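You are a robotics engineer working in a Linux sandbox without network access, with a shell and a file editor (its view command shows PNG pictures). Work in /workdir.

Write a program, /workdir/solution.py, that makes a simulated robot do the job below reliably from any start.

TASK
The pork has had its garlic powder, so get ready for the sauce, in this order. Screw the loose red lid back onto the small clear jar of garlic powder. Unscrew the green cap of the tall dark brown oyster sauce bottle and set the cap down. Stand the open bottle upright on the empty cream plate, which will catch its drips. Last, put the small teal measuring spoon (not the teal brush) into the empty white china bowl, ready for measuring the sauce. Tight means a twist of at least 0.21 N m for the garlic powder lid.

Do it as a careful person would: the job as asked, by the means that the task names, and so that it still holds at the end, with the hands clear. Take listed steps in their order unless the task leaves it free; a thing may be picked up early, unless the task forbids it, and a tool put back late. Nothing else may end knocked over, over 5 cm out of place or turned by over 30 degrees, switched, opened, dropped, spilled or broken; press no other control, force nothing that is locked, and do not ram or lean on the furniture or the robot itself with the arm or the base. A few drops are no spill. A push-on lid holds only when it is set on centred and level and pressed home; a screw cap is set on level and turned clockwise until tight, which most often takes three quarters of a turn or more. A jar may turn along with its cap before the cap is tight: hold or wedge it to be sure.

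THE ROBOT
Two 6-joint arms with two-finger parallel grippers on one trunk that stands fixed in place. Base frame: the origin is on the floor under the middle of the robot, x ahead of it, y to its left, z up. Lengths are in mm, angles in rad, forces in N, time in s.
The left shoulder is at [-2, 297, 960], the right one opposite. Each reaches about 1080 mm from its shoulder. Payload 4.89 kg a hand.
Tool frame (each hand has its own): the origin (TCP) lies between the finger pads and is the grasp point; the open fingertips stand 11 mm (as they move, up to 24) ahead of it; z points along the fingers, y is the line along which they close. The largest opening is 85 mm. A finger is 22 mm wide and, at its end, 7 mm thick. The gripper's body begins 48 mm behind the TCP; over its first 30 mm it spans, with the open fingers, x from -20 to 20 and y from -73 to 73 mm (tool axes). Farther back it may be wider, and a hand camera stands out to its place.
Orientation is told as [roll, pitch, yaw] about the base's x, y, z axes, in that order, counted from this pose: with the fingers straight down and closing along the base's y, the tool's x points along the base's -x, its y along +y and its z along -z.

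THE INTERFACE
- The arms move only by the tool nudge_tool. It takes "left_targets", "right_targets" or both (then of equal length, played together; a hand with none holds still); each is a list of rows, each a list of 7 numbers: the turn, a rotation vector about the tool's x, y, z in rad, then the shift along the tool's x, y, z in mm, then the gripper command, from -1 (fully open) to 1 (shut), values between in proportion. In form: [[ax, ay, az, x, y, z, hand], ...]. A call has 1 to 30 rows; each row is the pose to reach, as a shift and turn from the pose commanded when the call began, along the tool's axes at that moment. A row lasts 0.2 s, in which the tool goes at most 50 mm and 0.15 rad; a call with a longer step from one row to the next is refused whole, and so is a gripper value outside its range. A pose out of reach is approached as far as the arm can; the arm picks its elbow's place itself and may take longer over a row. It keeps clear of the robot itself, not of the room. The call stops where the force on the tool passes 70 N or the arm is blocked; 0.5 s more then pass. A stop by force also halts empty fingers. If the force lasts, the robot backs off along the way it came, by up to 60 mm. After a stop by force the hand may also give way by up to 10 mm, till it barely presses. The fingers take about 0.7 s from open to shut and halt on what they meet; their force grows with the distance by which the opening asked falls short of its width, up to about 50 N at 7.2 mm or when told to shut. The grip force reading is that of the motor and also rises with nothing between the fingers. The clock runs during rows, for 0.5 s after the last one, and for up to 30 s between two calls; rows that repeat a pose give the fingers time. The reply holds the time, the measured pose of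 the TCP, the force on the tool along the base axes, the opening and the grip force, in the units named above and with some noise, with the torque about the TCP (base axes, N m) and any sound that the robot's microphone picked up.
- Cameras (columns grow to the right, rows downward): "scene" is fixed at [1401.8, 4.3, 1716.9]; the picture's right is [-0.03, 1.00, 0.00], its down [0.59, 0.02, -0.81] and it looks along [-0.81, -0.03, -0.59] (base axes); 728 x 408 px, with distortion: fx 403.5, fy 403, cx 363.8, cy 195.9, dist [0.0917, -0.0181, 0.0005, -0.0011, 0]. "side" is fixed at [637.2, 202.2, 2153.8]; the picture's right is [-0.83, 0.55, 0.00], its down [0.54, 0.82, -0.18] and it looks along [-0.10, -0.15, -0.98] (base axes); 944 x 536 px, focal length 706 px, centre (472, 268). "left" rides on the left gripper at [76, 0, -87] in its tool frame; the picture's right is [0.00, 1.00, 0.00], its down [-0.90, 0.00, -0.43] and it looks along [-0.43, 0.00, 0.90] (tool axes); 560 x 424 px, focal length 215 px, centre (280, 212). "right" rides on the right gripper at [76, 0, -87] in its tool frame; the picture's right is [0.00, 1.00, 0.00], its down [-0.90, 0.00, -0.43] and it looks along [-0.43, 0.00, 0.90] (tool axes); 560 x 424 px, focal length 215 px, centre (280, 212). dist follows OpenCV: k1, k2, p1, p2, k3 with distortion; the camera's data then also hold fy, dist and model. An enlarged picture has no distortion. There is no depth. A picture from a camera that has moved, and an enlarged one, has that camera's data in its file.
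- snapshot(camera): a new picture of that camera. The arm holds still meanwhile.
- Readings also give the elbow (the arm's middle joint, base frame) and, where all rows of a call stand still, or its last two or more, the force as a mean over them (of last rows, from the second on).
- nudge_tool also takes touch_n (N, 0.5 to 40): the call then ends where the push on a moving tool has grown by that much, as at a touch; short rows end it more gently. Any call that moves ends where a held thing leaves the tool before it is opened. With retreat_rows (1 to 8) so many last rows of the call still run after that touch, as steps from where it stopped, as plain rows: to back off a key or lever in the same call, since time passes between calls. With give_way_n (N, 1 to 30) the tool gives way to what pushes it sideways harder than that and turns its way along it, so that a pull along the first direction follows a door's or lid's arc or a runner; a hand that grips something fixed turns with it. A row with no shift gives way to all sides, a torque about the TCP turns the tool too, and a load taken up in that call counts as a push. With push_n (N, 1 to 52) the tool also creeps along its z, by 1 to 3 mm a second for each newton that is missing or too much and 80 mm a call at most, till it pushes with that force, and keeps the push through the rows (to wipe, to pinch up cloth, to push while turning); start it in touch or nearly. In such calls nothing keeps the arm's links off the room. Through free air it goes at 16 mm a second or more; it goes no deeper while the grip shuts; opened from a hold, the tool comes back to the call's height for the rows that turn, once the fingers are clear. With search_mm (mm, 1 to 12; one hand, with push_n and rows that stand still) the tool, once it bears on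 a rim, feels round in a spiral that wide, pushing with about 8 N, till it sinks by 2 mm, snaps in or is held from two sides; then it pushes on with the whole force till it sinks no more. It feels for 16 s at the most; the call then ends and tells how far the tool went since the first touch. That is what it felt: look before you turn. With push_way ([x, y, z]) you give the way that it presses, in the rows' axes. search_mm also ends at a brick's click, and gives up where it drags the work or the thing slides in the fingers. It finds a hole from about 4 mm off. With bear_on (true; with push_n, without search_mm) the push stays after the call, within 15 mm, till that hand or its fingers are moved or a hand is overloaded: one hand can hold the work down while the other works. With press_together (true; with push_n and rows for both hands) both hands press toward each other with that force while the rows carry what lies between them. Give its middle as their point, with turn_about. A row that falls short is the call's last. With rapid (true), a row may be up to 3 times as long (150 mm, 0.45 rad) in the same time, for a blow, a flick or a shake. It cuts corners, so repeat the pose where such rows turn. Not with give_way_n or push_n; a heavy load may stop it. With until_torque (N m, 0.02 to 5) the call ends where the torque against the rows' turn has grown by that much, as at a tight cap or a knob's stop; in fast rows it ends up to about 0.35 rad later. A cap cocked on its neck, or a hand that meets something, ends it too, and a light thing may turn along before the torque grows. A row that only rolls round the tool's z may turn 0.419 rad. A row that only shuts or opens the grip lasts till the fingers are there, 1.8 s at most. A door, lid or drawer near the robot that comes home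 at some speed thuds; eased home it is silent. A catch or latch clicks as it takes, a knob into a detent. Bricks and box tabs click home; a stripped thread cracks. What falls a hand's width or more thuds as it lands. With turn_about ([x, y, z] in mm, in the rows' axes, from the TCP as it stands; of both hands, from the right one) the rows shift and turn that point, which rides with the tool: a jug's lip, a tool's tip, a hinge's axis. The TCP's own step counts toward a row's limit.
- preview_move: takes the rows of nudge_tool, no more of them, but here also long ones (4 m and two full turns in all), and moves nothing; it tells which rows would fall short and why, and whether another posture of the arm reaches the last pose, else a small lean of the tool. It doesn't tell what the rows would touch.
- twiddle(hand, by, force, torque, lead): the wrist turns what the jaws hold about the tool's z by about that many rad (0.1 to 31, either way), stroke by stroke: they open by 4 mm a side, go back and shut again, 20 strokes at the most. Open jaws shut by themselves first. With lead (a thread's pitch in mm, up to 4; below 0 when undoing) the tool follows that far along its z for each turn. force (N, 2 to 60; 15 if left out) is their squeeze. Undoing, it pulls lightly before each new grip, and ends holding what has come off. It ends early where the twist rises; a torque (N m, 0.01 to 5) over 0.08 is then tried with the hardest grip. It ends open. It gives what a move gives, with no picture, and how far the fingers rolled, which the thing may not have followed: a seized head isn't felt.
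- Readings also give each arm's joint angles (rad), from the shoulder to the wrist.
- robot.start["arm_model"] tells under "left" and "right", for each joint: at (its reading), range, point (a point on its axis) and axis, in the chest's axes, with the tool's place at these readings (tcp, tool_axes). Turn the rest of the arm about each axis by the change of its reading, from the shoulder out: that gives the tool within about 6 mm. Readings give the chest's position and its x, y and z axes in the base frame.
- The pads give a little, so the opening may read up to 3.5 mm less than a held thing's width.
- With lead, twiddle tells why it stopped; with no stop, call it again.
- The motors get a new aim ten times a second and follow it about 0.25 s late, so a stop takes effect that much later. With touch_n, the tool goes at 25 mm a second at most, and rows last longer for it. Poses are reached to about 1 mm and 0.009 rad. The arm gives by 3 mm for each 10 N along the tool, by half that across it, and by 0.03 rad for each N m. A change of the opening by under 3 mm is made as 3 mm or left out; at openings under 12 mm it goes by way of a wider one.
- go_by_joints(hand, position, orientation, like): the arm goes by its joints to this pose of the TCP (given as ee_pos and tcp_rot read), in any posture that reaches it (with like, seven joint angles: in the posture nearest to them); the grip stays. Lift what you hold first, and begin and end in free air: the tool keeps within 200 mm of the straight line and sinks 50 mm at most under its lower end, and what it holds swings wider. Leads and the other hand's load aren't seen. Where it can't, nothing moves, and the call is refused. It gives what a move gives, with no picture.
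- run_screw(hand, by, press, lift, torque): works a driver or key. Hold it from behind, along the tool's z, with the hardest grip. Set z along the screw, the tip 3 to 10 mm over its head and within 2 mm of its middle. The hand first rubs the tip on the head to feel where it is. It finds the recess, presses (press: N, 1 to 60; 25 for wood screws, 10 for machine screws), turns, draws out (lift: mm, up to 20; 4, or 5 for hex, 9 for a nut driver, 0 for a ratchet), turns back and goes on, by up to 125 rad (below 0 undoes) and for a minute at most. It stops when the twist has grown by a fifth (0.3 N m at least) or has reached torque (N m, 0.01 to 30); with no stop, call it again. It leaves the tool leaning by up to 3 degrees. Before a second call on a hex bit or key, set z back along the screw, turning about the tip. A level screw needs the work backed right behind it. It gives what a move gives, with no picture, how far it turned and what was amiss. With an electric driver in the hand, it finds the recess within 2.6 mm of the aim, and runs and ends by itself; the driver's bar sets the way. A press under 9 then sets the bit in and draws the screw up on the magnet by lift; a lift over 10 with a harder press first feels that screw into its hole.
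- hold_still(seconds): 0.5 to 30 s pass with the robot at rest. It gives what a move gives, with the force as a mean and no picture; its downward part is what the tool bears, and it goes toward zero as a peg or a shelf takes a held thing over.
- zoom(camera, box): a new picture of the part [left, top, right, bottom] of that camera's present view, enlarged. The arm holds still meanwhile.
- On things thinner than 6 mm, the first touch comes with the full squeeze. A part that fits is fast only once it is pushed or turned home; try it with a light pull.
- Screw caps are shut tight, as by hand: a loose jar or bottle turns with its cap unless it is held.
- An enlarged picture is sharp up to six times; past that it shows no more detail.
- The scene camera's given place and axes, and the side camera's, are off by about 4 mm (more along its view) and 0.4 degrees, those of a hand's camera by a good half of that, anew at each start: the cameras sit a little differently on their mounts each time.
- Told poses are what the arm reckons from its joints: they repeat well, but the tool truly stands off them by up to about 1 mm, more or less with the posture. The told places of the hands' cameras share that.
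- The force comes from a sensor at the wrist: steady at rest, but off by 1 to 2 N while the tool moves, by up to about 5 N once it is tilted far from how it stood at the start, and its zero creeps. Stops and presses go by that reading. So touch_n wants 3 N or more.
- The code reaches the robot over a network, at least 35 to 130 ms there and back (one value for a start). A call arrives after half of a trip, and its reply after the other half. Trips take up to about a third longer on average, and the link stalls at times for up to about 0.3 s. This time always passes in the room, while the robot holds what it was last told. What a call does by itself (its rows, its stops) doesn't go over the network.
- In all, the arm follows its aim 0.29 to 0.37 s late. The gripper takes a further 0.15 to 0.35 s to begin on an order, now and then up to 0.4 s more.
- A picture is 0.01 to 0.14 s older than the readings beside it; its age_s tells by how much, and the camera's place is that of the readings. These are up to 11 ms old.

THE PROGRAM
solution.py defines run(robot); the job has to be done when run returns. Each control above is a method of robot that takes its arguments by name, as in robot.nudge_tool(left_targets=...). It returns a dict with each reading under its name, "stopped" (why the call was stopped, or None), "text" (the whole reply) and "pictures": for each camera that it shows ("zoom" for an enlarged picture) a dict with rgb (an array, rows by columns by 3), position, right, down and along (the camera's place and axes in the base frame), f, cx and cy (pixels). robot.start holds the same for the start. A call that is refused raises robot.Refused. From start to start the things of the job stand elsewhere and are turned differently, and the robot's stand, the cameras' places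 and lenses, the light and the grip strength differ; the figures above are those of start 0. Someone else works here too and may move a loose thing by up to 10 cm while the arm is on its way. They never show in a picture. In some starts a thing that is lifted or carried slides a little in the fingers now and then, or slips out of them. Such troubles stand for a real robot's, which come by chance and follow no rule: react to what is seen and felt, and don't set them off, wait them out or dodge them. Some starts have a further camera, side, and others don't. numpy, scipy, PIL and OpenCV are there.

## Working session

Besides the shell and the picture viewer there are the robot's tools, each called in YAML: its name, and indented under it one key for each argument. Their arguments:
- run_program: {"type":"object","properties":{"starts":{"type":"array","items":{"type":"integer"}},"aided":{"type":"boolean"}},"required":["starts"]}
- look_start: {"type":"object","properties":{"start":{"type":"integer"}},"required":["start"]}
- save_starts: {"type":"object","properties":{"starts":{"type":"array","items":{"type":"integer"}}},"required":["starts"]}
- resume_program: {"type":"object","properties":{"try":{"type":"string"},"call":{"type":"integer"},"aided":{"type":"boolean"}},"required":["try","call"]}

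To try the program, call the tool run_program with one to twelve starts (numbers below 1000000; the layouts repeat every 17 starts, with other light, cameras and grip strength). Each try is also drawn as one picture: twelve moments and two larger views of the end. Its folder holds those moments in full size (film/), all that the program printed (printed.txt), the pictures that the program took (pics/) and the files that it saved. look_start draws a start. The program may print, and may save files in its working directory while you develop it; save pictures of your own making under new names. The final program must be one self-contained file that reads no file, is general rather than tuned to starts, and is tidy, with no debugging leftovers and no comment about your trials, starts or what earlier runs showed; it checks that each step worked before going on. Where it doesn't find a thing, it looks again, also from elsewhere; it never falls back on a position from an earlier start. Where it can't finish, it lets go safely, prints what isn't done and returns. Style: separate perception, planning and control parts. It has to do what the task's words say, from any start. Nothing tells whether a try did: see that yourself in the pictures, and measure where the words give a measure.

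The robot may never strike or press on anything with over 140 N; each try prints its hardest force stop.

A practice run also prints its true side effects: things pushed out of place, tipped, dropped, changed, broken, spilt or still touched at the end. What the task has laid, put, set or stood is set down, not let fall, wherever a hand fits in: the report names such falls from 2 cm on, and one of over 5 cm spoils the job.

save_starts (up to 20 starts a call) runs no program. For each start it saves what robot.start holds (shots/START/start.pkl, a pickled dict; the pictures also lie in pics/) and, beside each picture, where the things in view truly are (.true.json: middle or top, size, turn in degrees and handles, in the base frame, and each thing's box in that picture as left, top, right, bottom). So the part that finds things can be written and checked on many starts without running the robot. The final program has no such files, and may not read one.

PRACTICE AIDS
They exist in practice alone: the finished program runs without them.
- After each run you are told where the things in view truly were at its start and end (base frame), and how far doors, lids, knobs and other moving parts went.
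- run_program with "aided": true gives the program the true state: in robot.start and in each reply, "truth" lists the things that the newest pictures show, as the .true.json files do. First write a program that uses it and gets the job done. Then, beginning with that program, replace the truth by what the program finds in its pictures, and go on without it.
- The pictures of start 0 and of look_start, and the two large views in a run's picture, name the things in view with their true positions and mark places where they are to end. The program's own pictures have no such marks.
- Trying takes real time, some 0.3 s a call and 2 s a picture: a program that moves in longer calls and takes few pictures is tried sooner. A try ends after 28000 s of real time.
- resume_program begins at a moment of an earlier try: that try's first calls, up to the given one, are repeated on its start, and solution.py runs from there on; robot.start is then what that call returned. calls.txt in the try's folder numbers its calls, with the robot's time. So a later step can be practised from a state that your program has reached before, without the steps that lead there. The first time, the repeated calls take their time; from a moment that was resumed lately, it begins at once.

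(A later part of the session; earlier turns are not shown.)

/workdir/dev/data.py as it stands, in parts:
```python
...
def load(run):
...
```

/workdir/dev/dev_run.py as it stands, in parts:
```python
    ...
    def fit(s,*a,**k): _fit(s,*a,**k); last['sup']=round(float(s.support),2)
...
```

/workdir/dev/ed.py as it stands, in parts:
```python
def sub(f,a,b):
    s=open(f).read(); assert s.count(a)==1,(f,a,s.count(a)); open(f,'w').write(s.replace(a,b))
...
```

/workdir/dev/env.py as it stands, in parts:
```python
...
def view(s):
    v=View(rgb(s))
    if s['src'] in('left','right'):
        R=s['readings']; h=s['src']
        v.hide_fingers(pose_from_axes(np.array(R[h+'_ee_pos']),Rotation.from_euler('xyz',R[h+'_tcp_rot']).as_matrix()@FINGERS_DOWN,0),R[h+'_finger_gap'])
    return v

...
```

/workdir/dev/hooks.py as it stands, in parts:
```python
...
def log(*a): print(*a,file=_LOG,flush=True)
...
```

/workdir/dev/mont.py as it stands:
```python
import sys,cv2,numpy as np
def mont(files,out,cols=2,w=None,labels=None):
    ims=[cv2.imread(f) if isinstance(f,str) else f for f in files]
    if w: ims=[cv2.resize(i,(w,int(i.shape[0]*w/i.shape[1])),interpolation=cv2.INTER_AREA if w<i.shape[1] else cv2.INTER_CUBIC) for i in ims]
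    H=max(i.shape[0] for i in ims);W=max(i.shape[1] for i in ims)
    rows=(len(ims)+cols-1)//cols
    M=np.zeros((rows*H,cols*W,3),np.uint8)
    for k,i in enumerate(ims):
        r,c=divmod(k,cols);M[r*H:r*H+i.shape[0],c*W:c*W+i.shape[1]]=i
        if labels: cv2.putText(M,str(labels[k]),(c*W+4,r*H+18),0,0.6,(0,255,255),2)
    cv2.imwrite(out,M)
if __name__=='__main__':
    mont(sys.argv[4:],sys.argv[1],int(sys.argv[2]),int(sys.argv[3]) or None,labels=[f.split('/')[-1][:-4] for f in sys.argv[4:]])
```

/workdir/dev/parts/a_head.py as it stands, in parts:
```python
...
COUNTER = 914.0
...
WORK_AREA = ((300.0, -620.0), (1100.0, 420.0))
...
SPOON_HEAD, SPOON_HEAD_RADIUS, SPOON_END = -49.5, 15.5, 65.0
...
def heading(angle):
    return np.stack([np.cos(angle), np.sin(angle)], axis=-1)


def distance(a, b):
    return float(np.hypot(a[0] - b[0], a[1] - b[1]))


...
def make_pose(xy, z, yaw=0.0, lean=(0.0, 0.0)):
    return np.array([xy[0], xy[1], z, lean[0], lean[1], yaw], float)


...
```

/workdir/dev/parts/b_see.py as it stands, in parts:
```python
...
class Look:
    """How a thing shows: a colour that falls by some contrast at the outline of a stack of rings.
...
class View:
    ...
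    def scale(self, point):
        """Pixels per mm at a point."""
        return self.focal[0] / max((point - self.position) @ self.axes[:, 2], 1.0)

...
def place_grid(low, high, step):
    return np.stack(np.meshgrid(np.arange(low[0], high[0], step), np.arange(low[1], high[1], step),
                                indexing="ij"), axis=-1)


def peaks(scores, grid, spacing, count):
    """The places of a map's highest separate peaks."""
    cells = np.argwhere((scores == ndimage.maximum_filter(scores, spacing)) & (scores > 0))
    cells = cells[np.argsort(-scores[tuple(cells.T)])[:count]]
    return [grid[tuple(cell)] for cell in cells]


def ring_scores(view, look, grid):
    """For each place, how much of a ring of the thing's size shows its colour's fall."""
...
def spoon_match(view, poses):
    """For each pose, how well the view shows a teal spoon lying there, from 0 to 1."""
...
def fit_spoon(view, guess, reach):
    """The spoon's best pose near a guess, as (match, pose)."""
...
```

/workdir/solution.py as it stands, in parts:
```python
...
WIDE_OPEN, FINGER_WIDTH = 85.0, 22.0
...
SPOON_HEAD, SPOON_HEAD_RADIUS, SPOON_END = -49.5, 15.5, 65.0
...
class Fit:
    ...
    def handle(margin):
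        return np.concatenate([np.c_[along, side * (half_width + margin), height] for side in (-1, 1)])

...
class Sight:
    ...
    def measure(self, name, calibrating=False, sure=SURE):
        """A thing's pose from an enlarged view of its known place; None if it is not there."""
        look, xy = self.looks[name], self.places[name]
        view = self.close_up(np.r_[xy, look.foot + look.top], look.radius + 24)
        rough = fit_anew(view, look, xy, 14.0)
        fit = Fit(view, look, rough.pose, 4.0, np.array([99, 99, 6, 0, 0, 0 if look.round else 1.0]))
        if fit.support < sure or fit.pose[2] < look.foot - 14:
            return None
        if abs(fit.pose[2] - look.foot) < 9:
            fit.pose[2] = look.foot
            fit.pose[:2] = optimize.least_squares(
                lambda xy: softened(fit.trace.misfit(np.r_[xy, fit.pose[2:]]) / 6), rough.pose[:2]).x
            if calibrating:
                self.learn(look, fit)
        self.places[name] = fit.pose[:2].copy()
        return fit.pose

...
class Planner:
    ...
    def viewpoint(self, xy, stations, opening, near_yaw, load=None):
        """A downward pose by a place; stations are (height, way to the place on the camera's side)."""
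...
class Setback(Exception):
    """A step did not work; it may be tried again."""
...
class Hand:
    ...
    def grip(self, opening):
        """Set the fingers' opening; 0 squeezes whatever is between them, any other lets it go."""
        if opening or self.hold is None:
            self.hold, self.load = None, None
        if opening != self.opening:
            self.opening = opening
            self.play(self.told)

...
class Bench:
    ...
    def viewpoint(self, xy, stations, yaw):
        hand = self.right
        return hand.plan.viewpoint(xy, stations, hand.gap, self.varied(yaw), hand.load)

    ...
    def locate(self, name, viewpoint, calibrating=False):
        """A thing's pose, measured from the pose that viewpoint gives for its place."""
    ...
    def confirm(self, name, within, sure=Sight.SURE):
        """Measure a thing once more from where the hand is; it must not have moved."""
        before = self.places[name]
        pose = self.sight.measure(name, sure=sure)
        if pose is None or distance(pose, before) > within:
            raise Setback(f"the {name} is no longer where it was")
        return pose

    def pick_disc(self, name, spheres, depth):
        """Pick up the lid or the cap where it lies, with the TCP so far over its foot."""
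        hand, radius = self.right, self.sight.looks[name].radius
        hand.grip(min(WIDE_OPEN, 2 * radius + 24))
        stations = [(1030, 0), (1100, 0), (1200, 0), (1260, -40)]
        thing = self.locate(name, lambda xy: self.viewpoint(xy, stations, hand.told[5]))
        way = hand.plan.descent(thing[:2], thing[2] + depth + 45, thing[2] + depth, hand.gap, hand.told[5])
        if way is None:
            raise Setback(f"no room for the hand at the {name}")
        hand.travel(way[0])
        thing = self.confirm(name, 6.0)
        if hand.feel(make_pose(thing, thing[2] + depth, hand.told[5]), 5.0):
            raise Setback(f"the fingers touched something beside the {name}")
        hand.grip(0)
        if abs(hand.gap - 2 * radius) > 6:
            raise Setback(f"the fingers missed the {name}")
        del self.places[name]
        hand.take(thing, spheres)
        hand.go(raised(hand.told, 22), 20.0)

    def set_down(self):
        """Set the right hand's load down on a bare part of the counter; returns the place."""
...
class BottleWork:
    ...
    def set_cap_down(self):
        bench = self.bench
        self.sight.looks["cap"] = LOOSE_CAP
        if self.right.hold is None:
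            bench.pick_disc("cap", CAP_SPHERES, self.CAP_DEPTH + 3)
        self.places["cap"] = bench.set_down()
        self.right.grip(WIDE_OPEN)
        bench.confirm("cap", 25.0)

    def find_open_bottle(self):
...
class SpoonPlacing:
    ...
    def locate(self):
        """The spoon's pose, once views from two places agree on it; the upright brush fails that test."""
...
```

```bash
cd /workdir; cat dev/data.py dev/hooks.py dev/t_brush.py dev/t_shot.py; sed -n '/spoon/,$p' runs/035_start237/log.txt | head -60; ls runs | tail -40
```

```text
import pickle,glob,cv2,numpy as np,os
def load(run):
    S=pickle.load(open(f'{run}/shots.pkl','rb'))
    files=[f for f in sorted(glob.glob(f'{run}/pics/*.png')) if not os.path.basename(f).startswith('000_')]
    k=0
    for s in S:
        if s['call']==0: s['file']=f'{run}/pics/000_{s["cam"]}.png'
        else:
            s['file']=files[k] if k<len(files) else None; k+=1
        s['run']=run
    return S
def rgb(s):
    if 'rgb' not in s: s=dict(s); s['rgb']=cv2.imread(s['file'])[:,:,::-1].copy()
    return s


# ---------------- development hooks (never in the final program) ----------------
import json as _json, pickle as _pickle, os as _os
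_LOG=open('log.txt','w')
def log(*a): print(*a,file=_LOG,flush=True)
class Spy:
    def __init__(s, robot, verbose=True):
        s.r=robot; s.start=robot.start; s.Refused=robot.Refused; s.truth={}; s.n=0; s.verbose=verbose; s.tag=''; s.shots=[]; s.last=robot.start; s.src=''
        s._note(robot.start)
        s.keep('start',robot.start)
    def _note(s,rep):
        for x in rep.get('truth') or []:
            o=s.truth.get(x['name']); s.truth[x['name']]=x
            if o and 'centre' in o and not x['name'].startswith(('egg roll','carrot piece')) and (np.linalg.norm(np.subtract(o['centre'],x['centre']))>2.5 or abs((o.get('tilt') or 0)-(x.get('tilt') or 0))>1.5): log('     truth',x['name'],o['centre'],'->',x['centre'],{k:v for k,v in x.items() if k in('tilt','yaw')})
    def keep(s,tag,rep):
        for c,p in rep['pictures'].items():
            q={k:v for k,v in p.items() if k!='rgb'}
            name=f'shot_{s.n:03d}_{c}.jpg'
            q.update(tag=tag,call=s.n,cam=c,src=getattr(s,'src',c) if c=='zoom' else c,truth=dict(s.truth),readings={k:v for k,v in getattr(s,'last',s.start).items() if k.startswith(('left_','right_'))},hash=int(p['rgb'].astype(np.int64).sum()))
            s.shots.append(q)
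        _pickle.dump(s.shots,open('shots.pkl','wb'))
    def __getattr__(s,name):
        f=getattr(s.r,name)
        def g(**kw):
            rep=f(**kw); s.n+=1; s._note(rep)
            if 'left_ee_pos' in rep: s.last=rep
            if name in('snapshot','zoom'):
                s.src=kw['camera']; s.keep(s.tag,rep)
                if s.verbose: log(f'  [{s.n}] {name} {kw["camera"]} {s.tag}')
            elif s.verbose and 'left_ee_pos' in rep:
                h='left' if 'left_targets' in kw else 'right'
                o={k:v for k,v in kw.items() if not k.endswith('targets')}
                st=(rep['stopped'] or '').replace('the force on the tool changed by as much as was asked','touch').split('; the commanded')[0].replace('stopped in ','')
                extra=[l for l in rep['text'].split('\n') if not l.startswith(('left','right','chest','t:','stopped'))]
                log(f'  [{s.n}] t{rep["t"]} {h[0]} n{len(kw.get(h+"_targets",[]))} p{rep[h+"_ee_pos"]} r{rep[h+"_tcp_rot"]} F{rep[h+"_ft_force"]} T{rep[h+"_ft_torque"]} g{rep[h+"_finger_gap"]}/{rep[h+"_grip_force"]}'.replace(', ',' '),o or '',st,extra or '')
            return rep
        return g
TN={'jar':'garlic powder jar','lid':'garlic powder lid','bottle':'oyster sauce bottle','cap':'oyster sauce cap','plate':'flowered plate','bowl':'white bowl','spoon':'teal measuring spoon','pork bowl':'frosted glass bowl','brush':'teal pastry brush'}
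from env import *
import re,os,sys
num=lambda s:[float(x) for x in re.findall(r'-?\d+\.?\d*',s)]
def cases():
  for d in sorted(glob.glob('/workdir/runs/0[2-9][0-9]_*'),key=lambda d:int(d.split('start')[1])%17):
    if not os.path.exists(d+'/log.txt') or d.split('/')[-1][:3]<'025': continue
    L=open(d+'/log.txt').read().split('\n'); S=None
    for i,l in enumerate(L):
        if l.startswith('## locate'):
            sp=np.array(num(l)[:6]); calls=[]
            for k in L[max(0,i-9):i][::-1]:
                m=re.match(r'\s+\[(\d+)\] snapshot (\w+)',k)
                if m:
                    calls.append(int(m.group(1)))
                    if m.group(2)=='right': break
            S=S or load(d)
            first=[s for s in S if s['call']==0 and s['cam'] in('left','right')]+[[s for s in S if s['call']>1 and s['cam']=='right'][0]]
            yield d,sp,[view(s) for s in first+[s for s in S if s['call'] in calls]]
            break
def scores(views,spoon):
    grid = place_grid(np.subtract(WORK_AREA[0], 60), WORK_AREA[1], 3.0)
    scores = 0.0
    for height in (70, 90, 110):
        votes = 0.0
        for view in views:
            teal = view.from_above(tealness, grid, COUNTER + height)
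            near = ndimage.maximum_filter(np.nan_to_num(teal), 5) > 0.9
            votes += 1.0 * near - 0.6 * (np.isfinite(teal) & ~near)
        scores += ndimage.maximum_filter(np.maximum(votes - 1.0, 0), 9)
    scores *= (scores > 0.7) & (np.linalg.norm(grid - spoon[:2], axis=-1) > 100)
    return ndimage.gaussian_filter(scores, 2.0),grid
if __name__=='__main__':
  for d,sp,V in cases():
    sc,g=scores(V,sp)
    P=peaks(sc,g,25,4)
    print(int(d.split('start')[1])%17,d[14:],len(V),' | '.join(f"{p.astype(int)} d{distance(p,sp):.0f} s{sc[np.all(g==p,axis=-1)][0]:.1f}" for p in P))
from env import *
# usage: run call[,call..]
ims=[]
for a in sys.argv[1:]:
    r,calls=a.split(':'); S=load(glob.glob(f'/workdir/runs/{r}*')[0])
    for c in calls.split(','):
        ims+=[rgb(s)['rgb'][...,::-1] for s in S if s['call']==int(c)]
mont(ims,'../view/m.png',min(len(ims),3),460)
## spoon_grasp (([ 429.15, -125.57,  939.  ,   -0.  ,    0.  ,    0.14]), (0.0), (32.0), 14.756952824815965)
  [131] t214.7 r n1 p[445.8 -123.0 1110.0] r[0.009 -0.253 0.374] F[-0.3 0.0 0.0] T[0.01 -0.07 0.04] g31.6/0.1   
  [132] t216.2 r n4 p[429.3 -125.1 1014.6] r[0.0 -0.005 0.143] F[-0.2 -0.6 0.7] T[0.1 -0.03 0.01] g31.6/0.0   
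  [133] zoom right spoon_grasp 
  [134] t217.4 r n2 p[429.6 -124.9 969.2] r[0.0 -0.002 0.143] F[0.0 0.0 0.3] T[0.01 -0.01 0.02] g31.6/0.0   
  [135] t219.5 r n14 p[429.8 -124.7 953.5] r[0.0 -0.003 0.143] F[0.4 -0.3 1.1] T[0.04 0.03 0.01] g31.6/0.7 {'touch_n': 4.0} row 8 (right hand): touch 
  [136] t220.5 r n1 p[429.8 -124.8 953.6] r[0.0 -0.003 0.143] F[-0.3 0.0 0.8] T[-0.01 -0.05 0.02] g31.6/0.3   
  [137] t222.2 r n1 p[429.6 -124.8 954.6] r[0.0 -0.002 0.145] F[-0.4 -1.1 3.3] T[-0.01 0.05 0.01] g0.0/35.7   
!! SETBACK the fingers missed the spoon
  [138] t223.6 r n1 p[429.5 -124.4 954.8] r[0.0 -0.002 0.145] F[-0.8 0.7 3.4] T[0.02 0.01 -0.01] g18.0/0.0   
  [139] t225.1 r n4 p[429.1 -124.7 1003.1] r[0.0 -0.004 0.145] F[-0.2 -0.3 -0.1] T[0.06 -0.02 -0.01] g18.0/0.0   
  [140] t227.2 r n1 p[429.2 -124.7 1003.1] r[0.0 -0.002 0.145] F[-0.1 -0.1 0.1] T[0.02 -0.02 0.0] g85.2/0.2   
  [141] snapshot right locate 
  [142] snapshot scene locate 
  [143] snapshot side locate 
  [144] t231.7 r n15 p[842.3 -302.8 1111.0] r[0.006 -0.248 -0.019] F[-0.2 0.1 0.2] T[-0.01 -0.05 0.01] g85.2/0.0   
  [145] snapshot right watch 
  [146] snapshot scene watch 
  [147] snapshot side watch 
## watch {'pork bowl': [625.0, -325.0], 'bottle': [745.0, 232.0], 'plate': [751.0, 230.0], 'bowl': [823.0, 27.0], 'jar': [447.0, 11.0], 'cap': [658.0, 7.0], 'brush': [556.0, -100.0]}
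  [148] zoom right watch 
## locate (([ 807.37, -302.25,  914.  ,    0.  ,    0.  ,    1.45]), None, ([ 898.37, -448.25]))
## spoon_grasp (([ 811.75, -264.95,  934.81,   -0.6 ,    0.07,   -1.84]), (-0.15), (35.3), 6.8610518899785795)
  [149] t237.2 r n1 p[842.4 -302.8 1109.8] r[0.006 -0.248 -0.019] F[-0.6 0.1 0.6] T[-0.01 -0.08 0.02] g35.5/0.0   
  [150] t241.7 r n18 p[817.7 -221.9 996.6] r[0.1 -0.588 -1.868] F[1.2 -0.7 0.4] T[0.17 0.27 -0.12] g35.5/0.0   
  [151] t242.7 r n1 p[816.3 -223.4 997.8] r[0.1 -0.588 -1.868] F[1.1 -0.7 0.8] T[0.21 0.25 -0.12] g35.5/0.0   
  [152] zoom right spoon_grasp 
  [153] t243.9 r n2 p[813.5 -247.6 960.2] r[0.1 -0.588 -1.868] F[1.2 -0.6 0.5] T[0.17 0.26 -0.11] g35.5/0.0   
  [154] t246.5 r n14 p[811.7 -261.2 941.1] r[0.097 -0.589 -1.866] F[1.0 -0.8 1.8] T[0.14 0.27 -0.1] g35.5/0.1 {'touch_n': 4.0} row 10 (right hand): touch 
  [155] t247.5 r n1 p[811.8 -260.8 941.1] r[0.099 -0.59 -1.866] F[1.0 -0.9 3.0] T[0.17 0.28 -0.1] g35.5/0.1   
  [156] t249.0 r n1 p[811.5 -260.2 941.1] r[0.096 -0.59 -1.865] F[-0.8 0.3 4.0] T[0.19 0.32 -0.12] g16.3/45.8   
  [157] t250.7 r n5 p[815.8 -223.1 997.4] r[0.099 -0.59 -1.866] F[1.1 -1.1 0.1] T[0.22 0.26 -0.13] g16.3/45.6   
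## spoon_release (([788.27,  17.07, 994.59,  -0.04,  -0.11,   0.28]), 11.4257032084971)
  [158] t257.0 r n24 p[787.5 16.3 1083.6] r[-0.059 -0.102 0.281] F[-0.2 0.1 0.4] T[0.02 -0.03 0.03] g16.3/45.8   
  [159] t257.9 r n1 p[788.2 17.4 1081.3] r[-0.06 -0.101 0.279] F[0.0 -0.3 0.4] T[0.07 0.01 0.03] g16.0/45.7   
  [160] zoom right measure bowl
## measure ('bowl', ([825.32,  10.88, 914.  ,   0.  ,   0.  ,   0.  ]), 'sup', 1.0, 'truth', None, 'mount', ([ 0.74, -0.13, -0.47]))
## spoon_release (([790.74,   1.56, 994.59,  -0.04,  -0.11,   0.26]), 11.42570320849715)
  [161] t259.1 r n1 p[790.6 2.1 1080.9] r[-0.059 -0.101 0.264] F[-0.2 -0.1 -0.1] T[0.02 -0.01 0.03] g16.0/45.8   
  [162] t265.9 r n30 p[790.7 2.1 996.1] r[-0.059 -0.101 0.262] F[0.2 -0.2 0.2] T[0.05 0.04 0.02] g16.0/45.7 {'touch_n': 3.0} row 30 (right hand): touch 
  [163] t267.3 r n1 p[790.7 2.0 996.1] r[-0.059 -0.101 0.262] F[-0.1 -0.1 0.2] T[0.03 -0.01 0.02] g25.7/0.1   
  [164] t269.2 r n6 p[790.5 1.6 1106.6] r[-0.059 -0.103 0.264] F[0.1 -0.2 -0.2] T[0.05 0.01 0.01] g25.7/0.0   
  [165] t271.1 r n1 p[790.4 1.6 1106.6] r[-0.059 -0.101 0.262] F[0.1 0.0 -0.2] T[0.03 0.01 0.01] g85.2/0.1   
  [166] t272.3 r n2 p[816.1 7.2 1150.3] r[0.002 -0.253 0.361] F[-0.1 0.3 -0.3] T[-0.02 -0.06 0.01] g85.2/0.0   
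  [167] zoom right measure bowl
## measure ('bowl', ([826.17,  10.84, 914.  ,   0.  ,   0.  ,   0.  ]), 'sup', 1.17, 'truth', None, 'mount', ([ 0.74, -0.13, -0.47]))
  [168] snapshot right measure bowl
## teal_area 1720.0
  [169] t274.8 r n8 p[589.0 -131.4 1309.3] r[0.007 -0.004 0.0] F[-0.7 0.0 0.1] T[0.01 -0.09 0.02] g85.2/0.0   
  [170] t275.7 r n1 p[590.6 -129.6 1310.3] r[0.007 -0.002 0.0] F[-0.1 -0.1 0.3] T[0.03 -0.02 -0.01] g85.2/0.1   
027_start202
027_start203
027_start204
027_start205
027_start206
027_start207
027_start208
027_start209
027_start210
027_start211
028_start206
029_start210
030_start207
031_start206
032_start210
033_start207
034_start212
034_start213
034_start214
034_start215
034_start216
034_start217
034_start218
034_start219
034_start220
034_start221
034_start222
034_start223
035_start225
035_start227
035_start228
035_start229
035_start233
035_start237
035_start239
035_start244
035_start246
035_start250
035_start254
035_start267
```

```bash
cd /workdir; sed -n '/\[118\]/,/\[131\]/p' runs/035_start237/log.txt | cut -c1-200; cat dev/t_sp2.py; cd dev; python3 - <<'E'
from env import *
S=load('/workdir/runs/035_start237')
print([(s['call'],s['cam']) for s in S if s['call']<8 or 120<s['call']<150])
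E
```

```text
  [118] t197.7 l n1 p[745.9 233.5 1107.1] r[-0.01 -1.126 -0.242] F[-2.3 -0.5 3.7] T[0.09 0.23 0.08] g85.2/0.1   
  [119] t199.6 l n6 p[645.0 258.9 1153.5] r[-0.01 -1.128 -0.242] F[-2.8 -0.8 3.8] T[0.12 0.23 0.12] g85.2/0.0   
  [120] snapshot right watch 
  [121] snapshot scene watch 
  [122] snapshot side watch 
## watch {'pork bowl': [625.0, -325.0], 'bottle': [745.0, 232.0], 'plate': [751.0, 230.0], 'bowl': [823.0, 27.0], 'jar': [447.0, 11.0], 'cap': [661.0, -11.0]}
## find_band (([751.28, 230.21]), None)
  [123] t204.3 l n10 p[380.9 381.8 1332.0] r[-0.005 -0.004 0.0] F[0.2 0.4 0.6] T[-0.05 0.02 0.0] g85.2/0.0   
  [124] t205.2 l n1 p[380.5 381.0 1329.0] r[-0.005 0.003 0.002] F[0.0 -0.1 0.4] T[0.02 0.0 -0.02] g85.2/0.1   
  [125] t208.3 r n8 p[446.0 -123.3 1108.8] r[0.01 -0.255 0.374] F[-0.1 0.1 0.2] T[0.01 -0.03 0.04] g85.2/0.0   
  [126] t209.2 r n1 p[445.8 -123.0 1110.0] r[0.009 -0.253 0.374] F[-0.2 0.1 0.0] T[0.01 -0.06 0.02] g85.2/0.0   
  [127] snapshot right watch 
  [128] snapshot scene watch 
  [129] snapshot side watch 
## watch {'pork bowl': [625.0, -325.0], 'bottle': [745.0, 232.0], 'plate': [751.0, 230.0], 'bowl': [823.0, 9.0], 'jar': [447.0, 11.0], 'cap': [661.0, -11.0]}
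  [130] zoom right watch 
## locate (([ 452.91, -122.17,  914.  ,    0.  ,    0.  ,    3.28]), None, ([ 555.91, -100.17]))
## spoon_grasp (([ 429.15, -125.57,  939.  ,   -0.  ,    0.  ,    0.14]), (0.0), (32.0), 14.756952824815965)
  [131] t214.7 r n1 p[445.8 -123.0 1110.0] r[0.009 -0.253 0.374] F[-0.3 0.0 0.0] T[0.01 -0.07 0.04] g31.6/0.1   
from env import *
import env
def teal2(rgb):
    cyan = np.minimum(rgb[..., 1], rgb[..., 2])
    return np.clip(((cyan - rgb[..., 0]) / np.minimum(cyan + rgb[..., 0] + 40, 300) - 0.06) / 0.12, 0, 1)
if len(sys.argv)>1: env.tealness=teal2
for r in sorted(glob.glob('/workdir/runs/01[78]_*')):
    S=load(r); sp=S[0]['truth'][TN['spoon']]['centre']
    over=[view(s) for s in S if (s['call']==0 and s['cam'] in('left','right')) or 3<=s['call']<=6 and s['cam']!='zoom']
    k=[i for i,s in enumerate(S) if s['tag'].startswith('watch') and s['cam']=='zoom' and S[i-1]['cam']!='zoom'][-1 if '38' not in r else -2]
    j=k-1
    while S[j]['cam']!='right': j-=1
    fresh=[view(s) for s in S[j:k]]
    f=lambda c:' '.join(f'{s:.2f}@{distance(p,sp):.0f}' for s,p in c[:3])
    m=fit_spoon(view(S[k]),make_pose(sp,914,np.radians(S[0]['truth'][TN['spoon']]['yaw'])),9.)[0]
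    print(r[-2:],len(over),f(spoon_candidates(over)),'| one',f(spoon_candidates(fresh[:1])),'| all',f(spoon_candidates(fresh)),f'| zoom {m:.2f}')
[(0, 'scene'), (0, 'right'), (0, 'left'), (0, 'side'), (1, 'right'), (4, 'right'), (5, 'scene'), (6, 'side'), (121, 'scene'), (122, 'side'), (127, 'right'), (128, 'scene'), (129, 'side'), (130, 'zoom'), (133, 'zoom'), (141, 'right'), (142, 'scene'), (143, 'side'), (145, 'right'), (146, 'scene'), (147, 'side'), (148, 'zoom')]
```

```bash
cd /workdir/dev; python3 t_shot.py 035_start237:4,6,127,130,145,148
```

```text
(no output)
```

View /workdir/view/m.png

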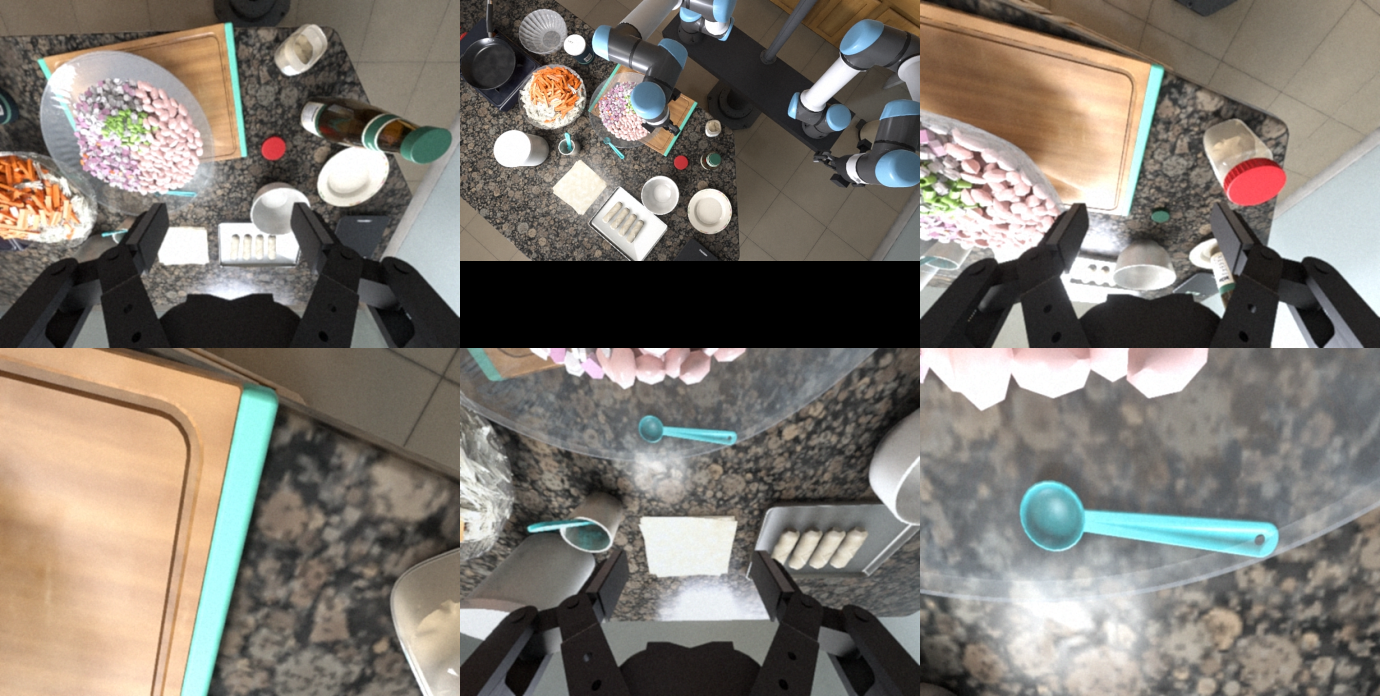

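```bash
cd /workdir/dev; cat > t_sp3.py <<'E'
from env import *
import env,re,os
from multiprocessing import Pool
num=lambda s:[float(x) for x in re.findall(r'-?\d+\.?\d*',s)]
old=env.spoon_probes
def new():
    g=old()
    return g+[(np.array([(-73.0,0.0,12.0),(-81.0,0.0,12.0),(-89.0,0.0,12.0)]),False)]
def cands(views):
    head = Look(tealness, 0.5, (0.3, 2.0), [(12.0, SPOON_HEAD_RADIUS)])
    grid = place_grid(*WORK_AREA, 4.0)
    yaws, found = np.arange(72) * np.pi / 36, []
    for xy in peaks(sum(ring_scores(view, head, grid) ** 2 for view in views), grid, 9, 8):
        poses = np.array([make_pose(xy - SPOON_HEAD * heading(yaw), COUNTER, yaw) for yaw in yaws])
        guess = poses[np.argmax(sum(env.spoon_match(view, poses) for view in views))]
        fits = [(*env.fit_spoon(view, guess, 12.0), view.scale(guess[:3])) for view in views]
        _, pose, _ = max(fits, key=lambda fit: fit[0] ** 2 * fit[2])
        found.append((sum(match ** 2 for match, _, _ in fits), pose))
    return found
def one(d):
    L=open(d+'/log.txt').read().split('\n'); idx=[i for i,l in enumerate(L) if l.startswith('## locate')]
    if not idx: return None
    i=idx[-1] if d.endswith('start237') else idx[0]; sp=np.array(num(L[i])[:6]); calls=[]; z=None
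    for k in L[max(0,i-9):i][::-1]:
        m=re.match(r'\s+\[(\d+)\] zoom',k)
        if m and z is None: z=int(m.group(1))
        m=re.match(r'\s+\[(\d+)\] snapshot (\w+)',k)
        if m:
            calls.append(int(m.group(1)))
            if m.group(2)=='right': break
    S=load(d)
    first=[s for s in S if s['call']>1 and s['cam']=='right'][0]['call']
    over=[view(s) for s in S if (s['call']==0 and s['cam'] in('left','right')) or (first<=s['call']<=first+2 and s['cam']!='zoom')]
    fresh=[view(s) for s in S if s['call'] in calls]
    zs=[view(s) for s in S if s['call']==z]
    out=[]
    for p in (old,new):
        env.spoon_probes=p; r=[]
        for V in (over,fresh):
            c=cands(V)
            r+= [max([s for s,q in c if distance(q,sp)<25],default=0),max([s for s,q in c if distance(q,sp)>=25],default=0)]
        r.append(env.fit_spoon(zs[0],sp,9.0)[0] if zs else np.nan)
        out.append(r)
    return d[14:],np.array(out)
if __name__=='__main__':
    D=[d for d in sorted(glob.glob('/workdir/runs/0[2-9][0-9]_*')) if os.path.exists(d+'/log.txt') and d.split('/')[-1][:3]>='025']
    with Pool(4) as p: R=[r for r in p.map(one,D) if r]
    for n,o in R: print(n,o[0],o[1])
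    for p in (old,new):
        env.spoon_probes=p
        S=load('/workdir/runs/035_start237'); v=[view(s) for s in S if s['call']==130][0]
        print(env.fit_spoon(v,make_pose((452.9,-122.2),914,3.28),9.0))
E
nproc; time python3 t_sp3.py
```

```text
2
025_start120 [2.59 0.73 2.17 0.2  1.  ] [2.59 0.46 2.17 0.2  0.92]
025_start122 [1.62 0.48 1.88 0.22 1.  ] [1.65 0.36 1.88 0.17 1.  ]
025_start123 [2.81 0.55 2.34 0.15 1.  ] [2.76 0.43 2.34 0.13 1.  ]
025_start124 [2.34 0.25 2.33 0.2  0.96] [2.25 0.22 2.33 0.2  0.96]
025_start125 [1.7  0.5  1.12 0.12 0.9 ] [1.69 0.27 1.12 0.12 0.9 ]
025_start126 [1.62 0.44 1.67 0.22 1.  ] [1.56 0.22 1.67 0.09 1.  ]
025_start127 [1.45 0.6  1.92 0.23 0.92] [1.45 0.49 1.93 0.22 0.92]
025_start128 [2.9  0.76 2.51 0.25 0.9 ] [2.9  0.32 2.51 0.16 0.9 ]
025_start129 [1.21 0.74 2.13 0.38 0.98] [1.21 0.59 2.13 0.13 0.98]
025_start130 [1.61 0.61 1.06 0.19 0.73] [1.61 0.21 1.06 0.14 0.73]
025_start85 [1.93 0.57 2.48 0.19 0.97] [1.92 0.4  2.47 0.2  0.84]
025_start87 [1.95 0.42 2.   0.32 0.84] [1.94 0.2  2.   0.17 0.84]
026_start126 [1.62 0.44 1.65 0.21 1.  ] [1.55 0.23 1.65 0.09 1.  ]
026_start136 [1.65 0.36 1.58 0.2  0.85] [1.65 0.36 1.58 0.2  0.72]
026_start138 [0.97 0.36 0.87 0.11 0.81] [0.94 0.19 0.87 0.1  0.81]
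026_start139 [2.59 0.67 2.57 0.35 1.  ] [2.58 0.18 2.57 0.14 1.  ]
026_start140 [2.55 0.57 1.93 0.14 0.92] [2.51 0.35 1.93 0.07 0.92]
026_start141 [2.01 0.43 2.03 0.1  0.98] [1.93 0.24 2.03 0.09 0.98]
026_start142 [1.28 0.58 1.7  0.24 0.95] [1.19 0.24 1.62 0.08 0.95]
026_start144 [1.44 0.65 1.18 0.3  0.86] [1.43 0.24 1.18 0.22 0.86]
026_start145 [1.9  0.77 1.05 0.25 0.96] [1.9  0.22 1.05 0.15 0.96]
034_start212 [1.28 0.4  1.84 0.26 0.95] [1.17 0.2  1.72 0.1  0.95]
034_start213 [2.7  0.77 1.68 0.11 0.92] [2.7  0.4  1.68 0.1  0.92]
034_start214 [1.85 0.37 2.2  0.09 0.95] [1.85 0.16 2.2  0.09 0.95]
034_start215 [1.48 0.56 1.59 0.16 0.78] [1.49 0.27 1.59 0.17 0.8 ]
034_start216 [2.56 0.57 1.44 0.25 0.91] [2.55 0.35 1.44 0.16 0.91]
034_start217 [1.85 0.33 1.56 0.16 1.  ] [1.85 0.27 1.56 0.15 1.  ]
034_start218 [2.45 0.58 2.78 0.24 0.99] [2.46 0.31 2.77 0.13 0.99]
034_start219 [1.48 0.73 1.6  0.19 1.  ] [1.49 0.3  1.6  0.05 1.  ]
034_start220 [1.29 0.76 1.09 0.3  0.99] [1.29 0.48 1.08 0.14 0.99]
034_start221 [1.87 0.67 1.52 0.31 0.7 ] [1.87 0.56 1.52 0.15 0.63]
034_start222 [2.67 0.66 1.75 0.36 1.  ] [2.66 0.38 1.75 0.18 0.87]
034_start223 [2.2  0.35 1.86 0.08 0.89] [2.2  0.27 1.86 0.11 0.89]
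035_start225 [3.29 0.58 1.09 0.24 0.72] [3.23 0.43 1.09 0.25 0.72]
035_start227 [1.53 0.41 1.14 0.13 0.93] [1.17 0.21 1.13 0.13 0.93]
035_start228 [1.68 0.37 1.59 0.32 1.  ] [1.62 0.22 1.59 0.12 1.  ]
035_start229 [1.56 0.65 2.1  0.17 0.86] [1.56 0.26 2.1  0.08 0.86]
035_start233 [1.2  0.57 1.69 0.25 0.75] [1.19 0.32 1.69 0.13 0.75]
035_start237 [0.41 0.6  1.59 0.09 1.  ] [0.4  0.23 1.59 0.05 1.  ]
035_start239 [1.54 0.78 2.59 0.09 0.99] [1.54 0.53 2.59 0.07 0.85]
035_start244 [1.58 0.49 1.5  0.25 0.67] [1.58 0.32 1.5  0.14 0.67]
035_start246 [1.53 0.95 1.21 0.19 0.95] [1.54 0.52 1.24 0.19 0.95]
035_start250 [2.26 0.95 1.53 0.28 0.95] [2.24 0.42 1.53 0.21 0.95]
035_start254 [1.12 0.59 1.69 0.26 0.86] [1.12 0.33 1.69 0.17 0.86]
035_start267 [1.9  0.96 1.25 0.24 0.91] [1.89 0.36 1.25 0.18 0.91]
(0.4500132935697536, array([ 455.68, -121.98,  914.  ,    0.  ,    0.  ,    3.29]))
(0.3627476089500037, array([ 455.96, -124.27,  914.  ,    0.  ,    0.  ,    3.19]))
real	1m1.163s
user	1m58.115s
sys	0m1.409s
```

```bash
cd /workdir/dev; python3 - <<'E'
import re
s=open('t_sp3.py').read()
s=s.replace("return g+[(np.array([(-73.0,0.0,12.0),(-81.0,0.0,12.0),(-89.0,0.0,12.0)]),False)]","return g+[(np.array([(-74.0,y,12.0) for y in (-9,-3,3,9)]),False)]")
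s=s.replace("    for n,o in R: print(n,o[0],o[1])","""    A=np.array([o for n,o in R])
    for k in (0,1): print('min',A[:,k].min(0),'2nd',np.sort(A[:,k],0)[1],'max',A[:,k].max(0),'mean',A[:,k].mean(0))""")
s=s.replace("        print(env.fit_spoon(v,make_pose((452.9,-122.2),914,3.28),9.0))","        print([round(env.fit_spoon(v,make_pose((x,-122.2),914,a),9.0)[0],2) for x in (430,445,453,465,490) for a in (3.2,3.3)])")
open('t_sp3.py','w').write(s)
E
time python3 t_sp3.py
```

```text
min [0.41 0.25 0.87 0.08 0.67] 2nd [0.97 0.33 1.05 0.09 0.7 ] max [3.29 0.96 2.78 0.38 1.  ] mean [1.84 0.58 1.73 0.21 0.92]
min [0.4  0.12 0.86 0.05 0.67] 2nd [0.95 0.13 1.05 0.05 0.69] max [3.24 0.6  2.77 0.24 1.  ] mean [1.82 0.31 1.73 0.13 0.92]
[0.31, 0.32, 0.46, 0.43, 0.46, 0.48, 0.47, 0.48, 0.29, 0.29]
[0.11, 0.07, 0.13, 0.09, 0.14, 0.15, 0.13, 0.1, 0.24, 0.23]
real	1m3.552s
user	2m3.244s
sys	0m1.370s
```

```bash
cd /workdir/dev; cat ed.py; grep -n "spoon_probes" -A16 parts/b_see.py | head -24; sed -n '/set_down/,+40p' ../runs/035_start229/log.txt | cut -c1-210 | head -10; grep -n "cap" ../runs/035_start229/log.txt | cut -c1-230
```

```text
def sub(f,a,b):
    s=open(f).read(); assert s.count(a)==1,(f,a,s.count(a)); open(f,'w').write(s.replace(a,b))
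def between(f,a,b,new):
    s=open(f).read(); i=s.index(a); j=s.index(b,i); open(f,'w').write(s[:i]+new+s[j:])
A,B,C,D,E=('/workdir/dev/parts/'+n+'.py' for n in('a_head','b_see','c_plan','d_ctl','e_job'))
243:def spoon_probes():
244-    """Groups of points, each with whether it lies on the spoon; x runs from head to handle's end."""
245-    along = np.linspace(-28, 60, 12)
246-    half_width, height = np.interp(along, [-34, 65], [4.5, 7.0]), np.interp(along, [-34, 65], [12.0, 3.0])
247-    rim = heading(np.arange(12) * np.pi / 6)
248-
249-    def head(margin, directions):
250-        return np.c_[(SPOON_HEAD_RADIUS + margin) * directions + (SPOON_HEAD, 0), np.full(len(directions), 12.0)]
251-
252-    def handle(margin):
253-        return np.concatenate([np.c_[along, side * (half_width + margin), height] for side in (-1, 1)])
254-
255-    return [(head(-4.0, rim), True), (handle(-3.5), True), (head(6.0, rim[rim[:, 0] < 0.6]), False),
256-            (handle(6.0), False), (np.array([(72.0, 0.0, 3.0), (80.0, 0.0, 3.0)]), False)]
257-
258-
259-def spoon_match(view, poses):
--
262:    for probes, on_spoon in spoon_probes():
263-        points = poses[:, None, :3] + np.einsum("nij,kj->nki", axes, probes)
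264-        teal = view.sample(tealness, view.project(points))
265-        teal = np.nan_to_num(teal, nan=0.4 if on_spoon else 0.1).mean(axis=1)
266-        match *= teal if on_spoon else (1 - teal) ** 2
267-    return match
  [93] snapshot scene set_down 
  [94] t169.2 r n20 p[644.7 -46.2 1244.0] r[0.002 -0.003 -0.566] F[-0.2 0.7 0.1] T[-0.08 -0.02 0.01] g40.8/53.8   
  [95] t172.4 r n12 p[660.5 -56.5 959.8] r[0.002 -0.003 -0.838] F[-0.2 -0.6 0.1] T[0.09 -0.04 0.02] g40.8/54.3   
  [96] t173.3 r n1 p[658.2 -57.2 960.1] r[0.002 -0.002 -0.838] F[0.5 -0.7 0.2] T[0.11 0.06 0.01] g40.8/53.8   
  [97] t176.2 r n13 p[658.0 -57.4 935.9] r[0.002 -0.002 -0.838] F[0.8 0.0 1.4] T[0.02 0.05 0.01] g40.8/54.2 {'touch_n': 4.0} row 11 (right hand): touch 
  [98] t177.5 r n1 p[658.0 -57.4 936.0] r[0.002 -0.002 -0.838] F[0.3 0.0 0.7] T[0.01 0.04 0.01] g58.4/0.0   
  [99] t178.9 r n3 p[658.3 -57.1 985.6] r[0.002 -0.003 -0.838] F[-0.5 -0.6 -1.1] T[0.09 -0.08 0.0] g58.4/0.0   
## set_down [658.02 -57.36]
  [100] t180.5 r n1 p[658.3 -57.1 985.6] r[0.002 -0.003 -0.838] F[-0.3 -0.9 -0.9] T[0.14 -0.05 0.0] g85.2/0.1   
  [101] zoom right measure cap
123:  [101] zoom right measure cap
124:## measure ('cap', None, 'sup', 0.76, 'truth', None, 'mount', ([0.57, 0.98, 2.07]))
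125:!! SETBACK the cap is no longer where it was
128:  [104] zoom right measure cap
129:## measure ('cap', ([664.89, -53.7 , 901.47,   0.  ,   0.  ,   0.  ]), 'sup', 0.81, 'truth', None, 'mount', ([0.57, 0.98, 2.07]))
131:  [106] zoom right measure cap
132:## measure ('cap', ([658.47, -56.37, 914.  ,   0.  ,   0.  ,   0.  ]), 'sup', 1.19, 'truth', None, 'mount', ([0.57, 0.98, 2.07]))
133:!! SETBACK the cap is no longer where it was
136:  [109] zoom right measure cap
137:## measure ('cap', ([659.56, -56.77, 914.  ,   0.  ,   0.  ,   0.  ]), 'sup', 0.71, 'truth', None, 'mount', ([0.57, 0.98, 2.07]))
140:  [112] zoom right measure cap
141:## measure ('cap', ([658.58, -56.19, 914.  ,   0.  ,   0.  ,   0.  ]), 'sup', 1.32, 'truth', None, 'mount', ([0.57, 0.98, 2.07]))
153:  [123] zoom right measure cap
154:## measure ('cap', ([666.04, -64.64, 900.14,   0.  ,   0.  ,   0.  ]), 'sup', 0.68, 'truth', None, 'mount', ([0.57, 0.98, 2.07]))
194:## watch {'pork bowl': [622.0, -377.0], 'bottle': [745.0, 183.0], 'plate': [750.0, 181.0], 'bowl': [822.0, -37.0], 'jar': [544.0, -63.0], 'cap': [666.0, -65.0]}
202:## watch {'pork bowl': [622.0, -377.0], 'bottle': [745.0, 183.0], 'plate': [750.0, 181.0], 'bowl': [822.0, -37.0], 'jar': [544.0, -63.0], 'cap': [657.0, -56.0]}
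```

```bash
cd /workdir; python3 - <<'E'
import glob,re,collections
foot={'lid':[914],'cap':[914],'plate':[914],'bowl':[914],'jar':[914,1013],'bottle':[1197]}
n=collections.Counter()
for f in sorted(glob.glob('runs/0[23][0-9]_*/log.txt')):
    if f[5:8]<'025': continue
    for l in open(f):
        m=re.match(r"## measure \('(\w+)', (None|\(\[([^\]]*)\]\)), 'sup', ([\d.]+)",l)
        if not m: continue
        n[m.group(1)]+=1
        if m.group(2)=='None': print(f[5:18],m.group(1),'None',m.group(4)); continue
        z=float(m.group(3).split(',')[2])
        if min(abs(z-q) for q in foot[m.group(1)])>0.01: print(f[5:18],m.group(1),z,m.group(4))
print(n)
E
```

```text
025_start120/ cap 901.38 0.67
025_start125/ plate None 0.1
025_start125/ plate None 0.12
025_start126/ plate None 0.0
025_start126/ plate None 0.07
025_start126/ plate None 0.09
025_start126/ plate None 0.38
025_start126/ plate None 0.31
025_start126/ plate None 0.22
034_start220/ cap 902.12 0.7
035_start229/ cap None 0.76
035_start229/ cap 901.47 0.81
035_start229/ cap 900.14 0.68
Counter({'lid': 230, 'bottle': 138, 'plate': 126, 'jar': 93, 'bowl': 91, 'cap': 51})
```

```bash
cd /workdir/dev; python3 - <<'E'
from ed import *
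sub(B,'''    return [(head(-4.0, rim), True), (handle(-3.5), True), (head(6.0, rim[rim[:, 0] < 0.6]), False),
            (handle(6.0), False), (np.array([(72.0, 0.0, 3.0), (80.0, 0.0, 3.0)]), False)]
''','''    past_head = np.array([(SPOON_HEAD - SPOON_HEAD_RADIUS - 9, y, 12.0) for y in (-9, -3, 3, 9)])
    past_handle = np.array([(SPOON_END + way, 0.0, 3.0) for way in (7, 15)])
    return [(head(-4.0, rim), True), (handle(-3.5), True), (head(6.0, rim[rim[:, 0] < 0.6]), False),
            (handle(6.0), False), (past_head, False), (past_handle, False)]
''')
sub(B,"        if abs(fit.pose[2] - look.foot) < 9:\n","        if fit.pose[2] < look.foot + 9:\n")
sub(E,'''    def pick_disc(self, name, spheres, depth):
        """Pick up the lid or the cap where it lies, with the TCP so far over its foot."""
        hand, radius = self.right, self.sight.looks[name].radius
        hand.grip(min(WIDE_OPEN, 2 * radius + 24))
        stations = [(1030, 0), (1100, 0), (1200, 0), (1260, -40)]
        thing = self.locate(name, lambda xy: self.viewpoint(xy, stations, hand.told[5]))
''','''    def see_disc(self, name):
        """The pose of the lid or the cap where it lies, from close above it."""
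        stations = [(1030, 0), (1100, 0), (1200, 0), (1260, -40)]
        return self.locate(name, lambda xy: self.viewpoint(xy, stations, self.right.told[5]))

    def pick_disc(self, name, spheres, depth):
        """Pick up the lid or the cap where it lies, with the TCP so far over its foot."""
        hand, radius = self.right, self.sight.looks[name].radius
        hand.grip(min(WIDE_OPEN, 2 * radius + 24))
        thing = self.see_disc(name)
''')
sub(E,'''        self.places["cap"] = bench.set_down()
        self.right.grip(WIDE_OPEN)
        bench.confirm("cap", 25.0)
''','''        place = self.places["cap"] = bench.set_down()
        self.right.grip(WIDE_OPEN)
        if self.sight.measure("cap") is None:
            bench.see_disc("cap")
        if distance(self.places["cap"], place) > 25:
            raise Setback("the cap does not lie where it was set down")
''')
E
cd ..; cat dev/dev_run.py | head -60; cat dev/build.py; python3 dev/build.py hooks dev_run; python3 -m pyflakes solution.py 2>&1 | head
```

```text
_run=run
def run(robot):
    import traceback
    spy=Spy(robot); G=globals()
    def tr(name):
        t=spy.truth.get(TN.get(name,'')); return None if t is None else np.array(t['centre'])
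    def wrap(cls,meth,show):
        f=getattr(cls,meth) if cls else G[meth]
        def g(*a,**k):
            spy.tag=meth+' '+' '.join(x for x in a if isinstance(x,str))
            r=f(*a,**k)
            try: log('##',meth,str(show(a,r)).replace('array','').replace('np.float64',''))
            except Exception as e: log('## show failed',meth,e)
            return r
        if cls: setattr(cls,meth,g)
        else: G[meth]=g
    np.set_printoptions(precision=2,suppress=True,linewidth=200)
    last={}
    _fit=Fit.__init__
    def fit(s,*a,**k): _fit(s,*a,**k); last['sup']=round(float(s.support),2)
    Fit.__init__=fit
    wrap(Sight,'measure',lambda a,r:(a[1],r,'sup',last['sup'],'truth',tr(a[1]),'mount',a[0].mount[:3]))
    wrap(Sight,'held_lid',lambda a,r:r and (r.foot,r.axes[:,2]*57.3,'sup',last['sup'],'lid',r.thing(a[0].link.pose('right'))[:3],tr('lid')))
    wrap(Sight,'watch',lambda a,r:{k:v.round().tolist() for k,v in a[0].places.items() if v is not None})
    wrap(Bench,'survey',lambda a,r:{k:(v-tr(k)[:2]).round().tolist() if tr(k) is not None else v for k,v in a[0].places.items()})
    wrap(Bench,'search',lambda a,r:(a[1],a[0].places[a[1]],tr(a[1])))
    wrap(Bench,'set_down',lambda a,r:r)
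    wrap(JarClosing,'contact_side',lambda a,r:r)
    wrap(JarClosing,'turn',lambda a,r:(r,round(np.degrees(a[0].turned))))
    wrap(JarClosing,'wring',lambda a,r:(r,round(np.degrees(a[0].turned))))
    wrap(SpoonPlacing,'locate',lambda a,r:(r,tr('spoon'),a[0].bench.places.get('brush')))
    wrap(Planner,'spoon_grasp',lambda a,r:(r[0],r[2],r[1],a[0].path_clearance([drawn_back(r[0],75),r[0]],r[1])))
    wrap(Planner,'spoon_release',lambda a,r:(r[1],a[0].path_clearance(r,26)))
    wrap(None,'find_band',lambda a,r:(r,tr('bottle')))
    wrap(None,'teal_area',lambda a,r:r)
    _init=Setback.__init__
    def init(s,*a): print(f'!! [{spy.n}]',*a); log('!! SETBACK',*a); _init(s,*a)
    Setback.__init__=init
    try: _run(spy)
    except Exception: print(traceback.format_exc()); log(traceback.format_exc())
    print('calls',spy.n,'t',spy.last['t'])
import sys,glob
src=''.join(open(f).read() for f in sorted(glob.glob('/workdir/dev/parts/*.py')))
for f in sys.argv[1:]: src+=open(f'/workdir/dev/{f}.py').read()
open('/workdir/solution.py','w').write(src.rstrip('\n')+'\n')
compile(src,'solution','exec')
python3.13: No module named pyflakes
```

```bash
cd /workdir; grep -l Traceback runs/*/printed.txt | tail; for f in $(grep -l Traceback runs/0[2-3]*/printed.txt); do echo $f; tail -4 $f; done
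```

```text
runs/010_start6/printed.txt
runs/010_start7/printed.txt
runs/011_start6/printed.txt
runs/011_start7/printed.txt
runs/013_start17/printed.txt
```

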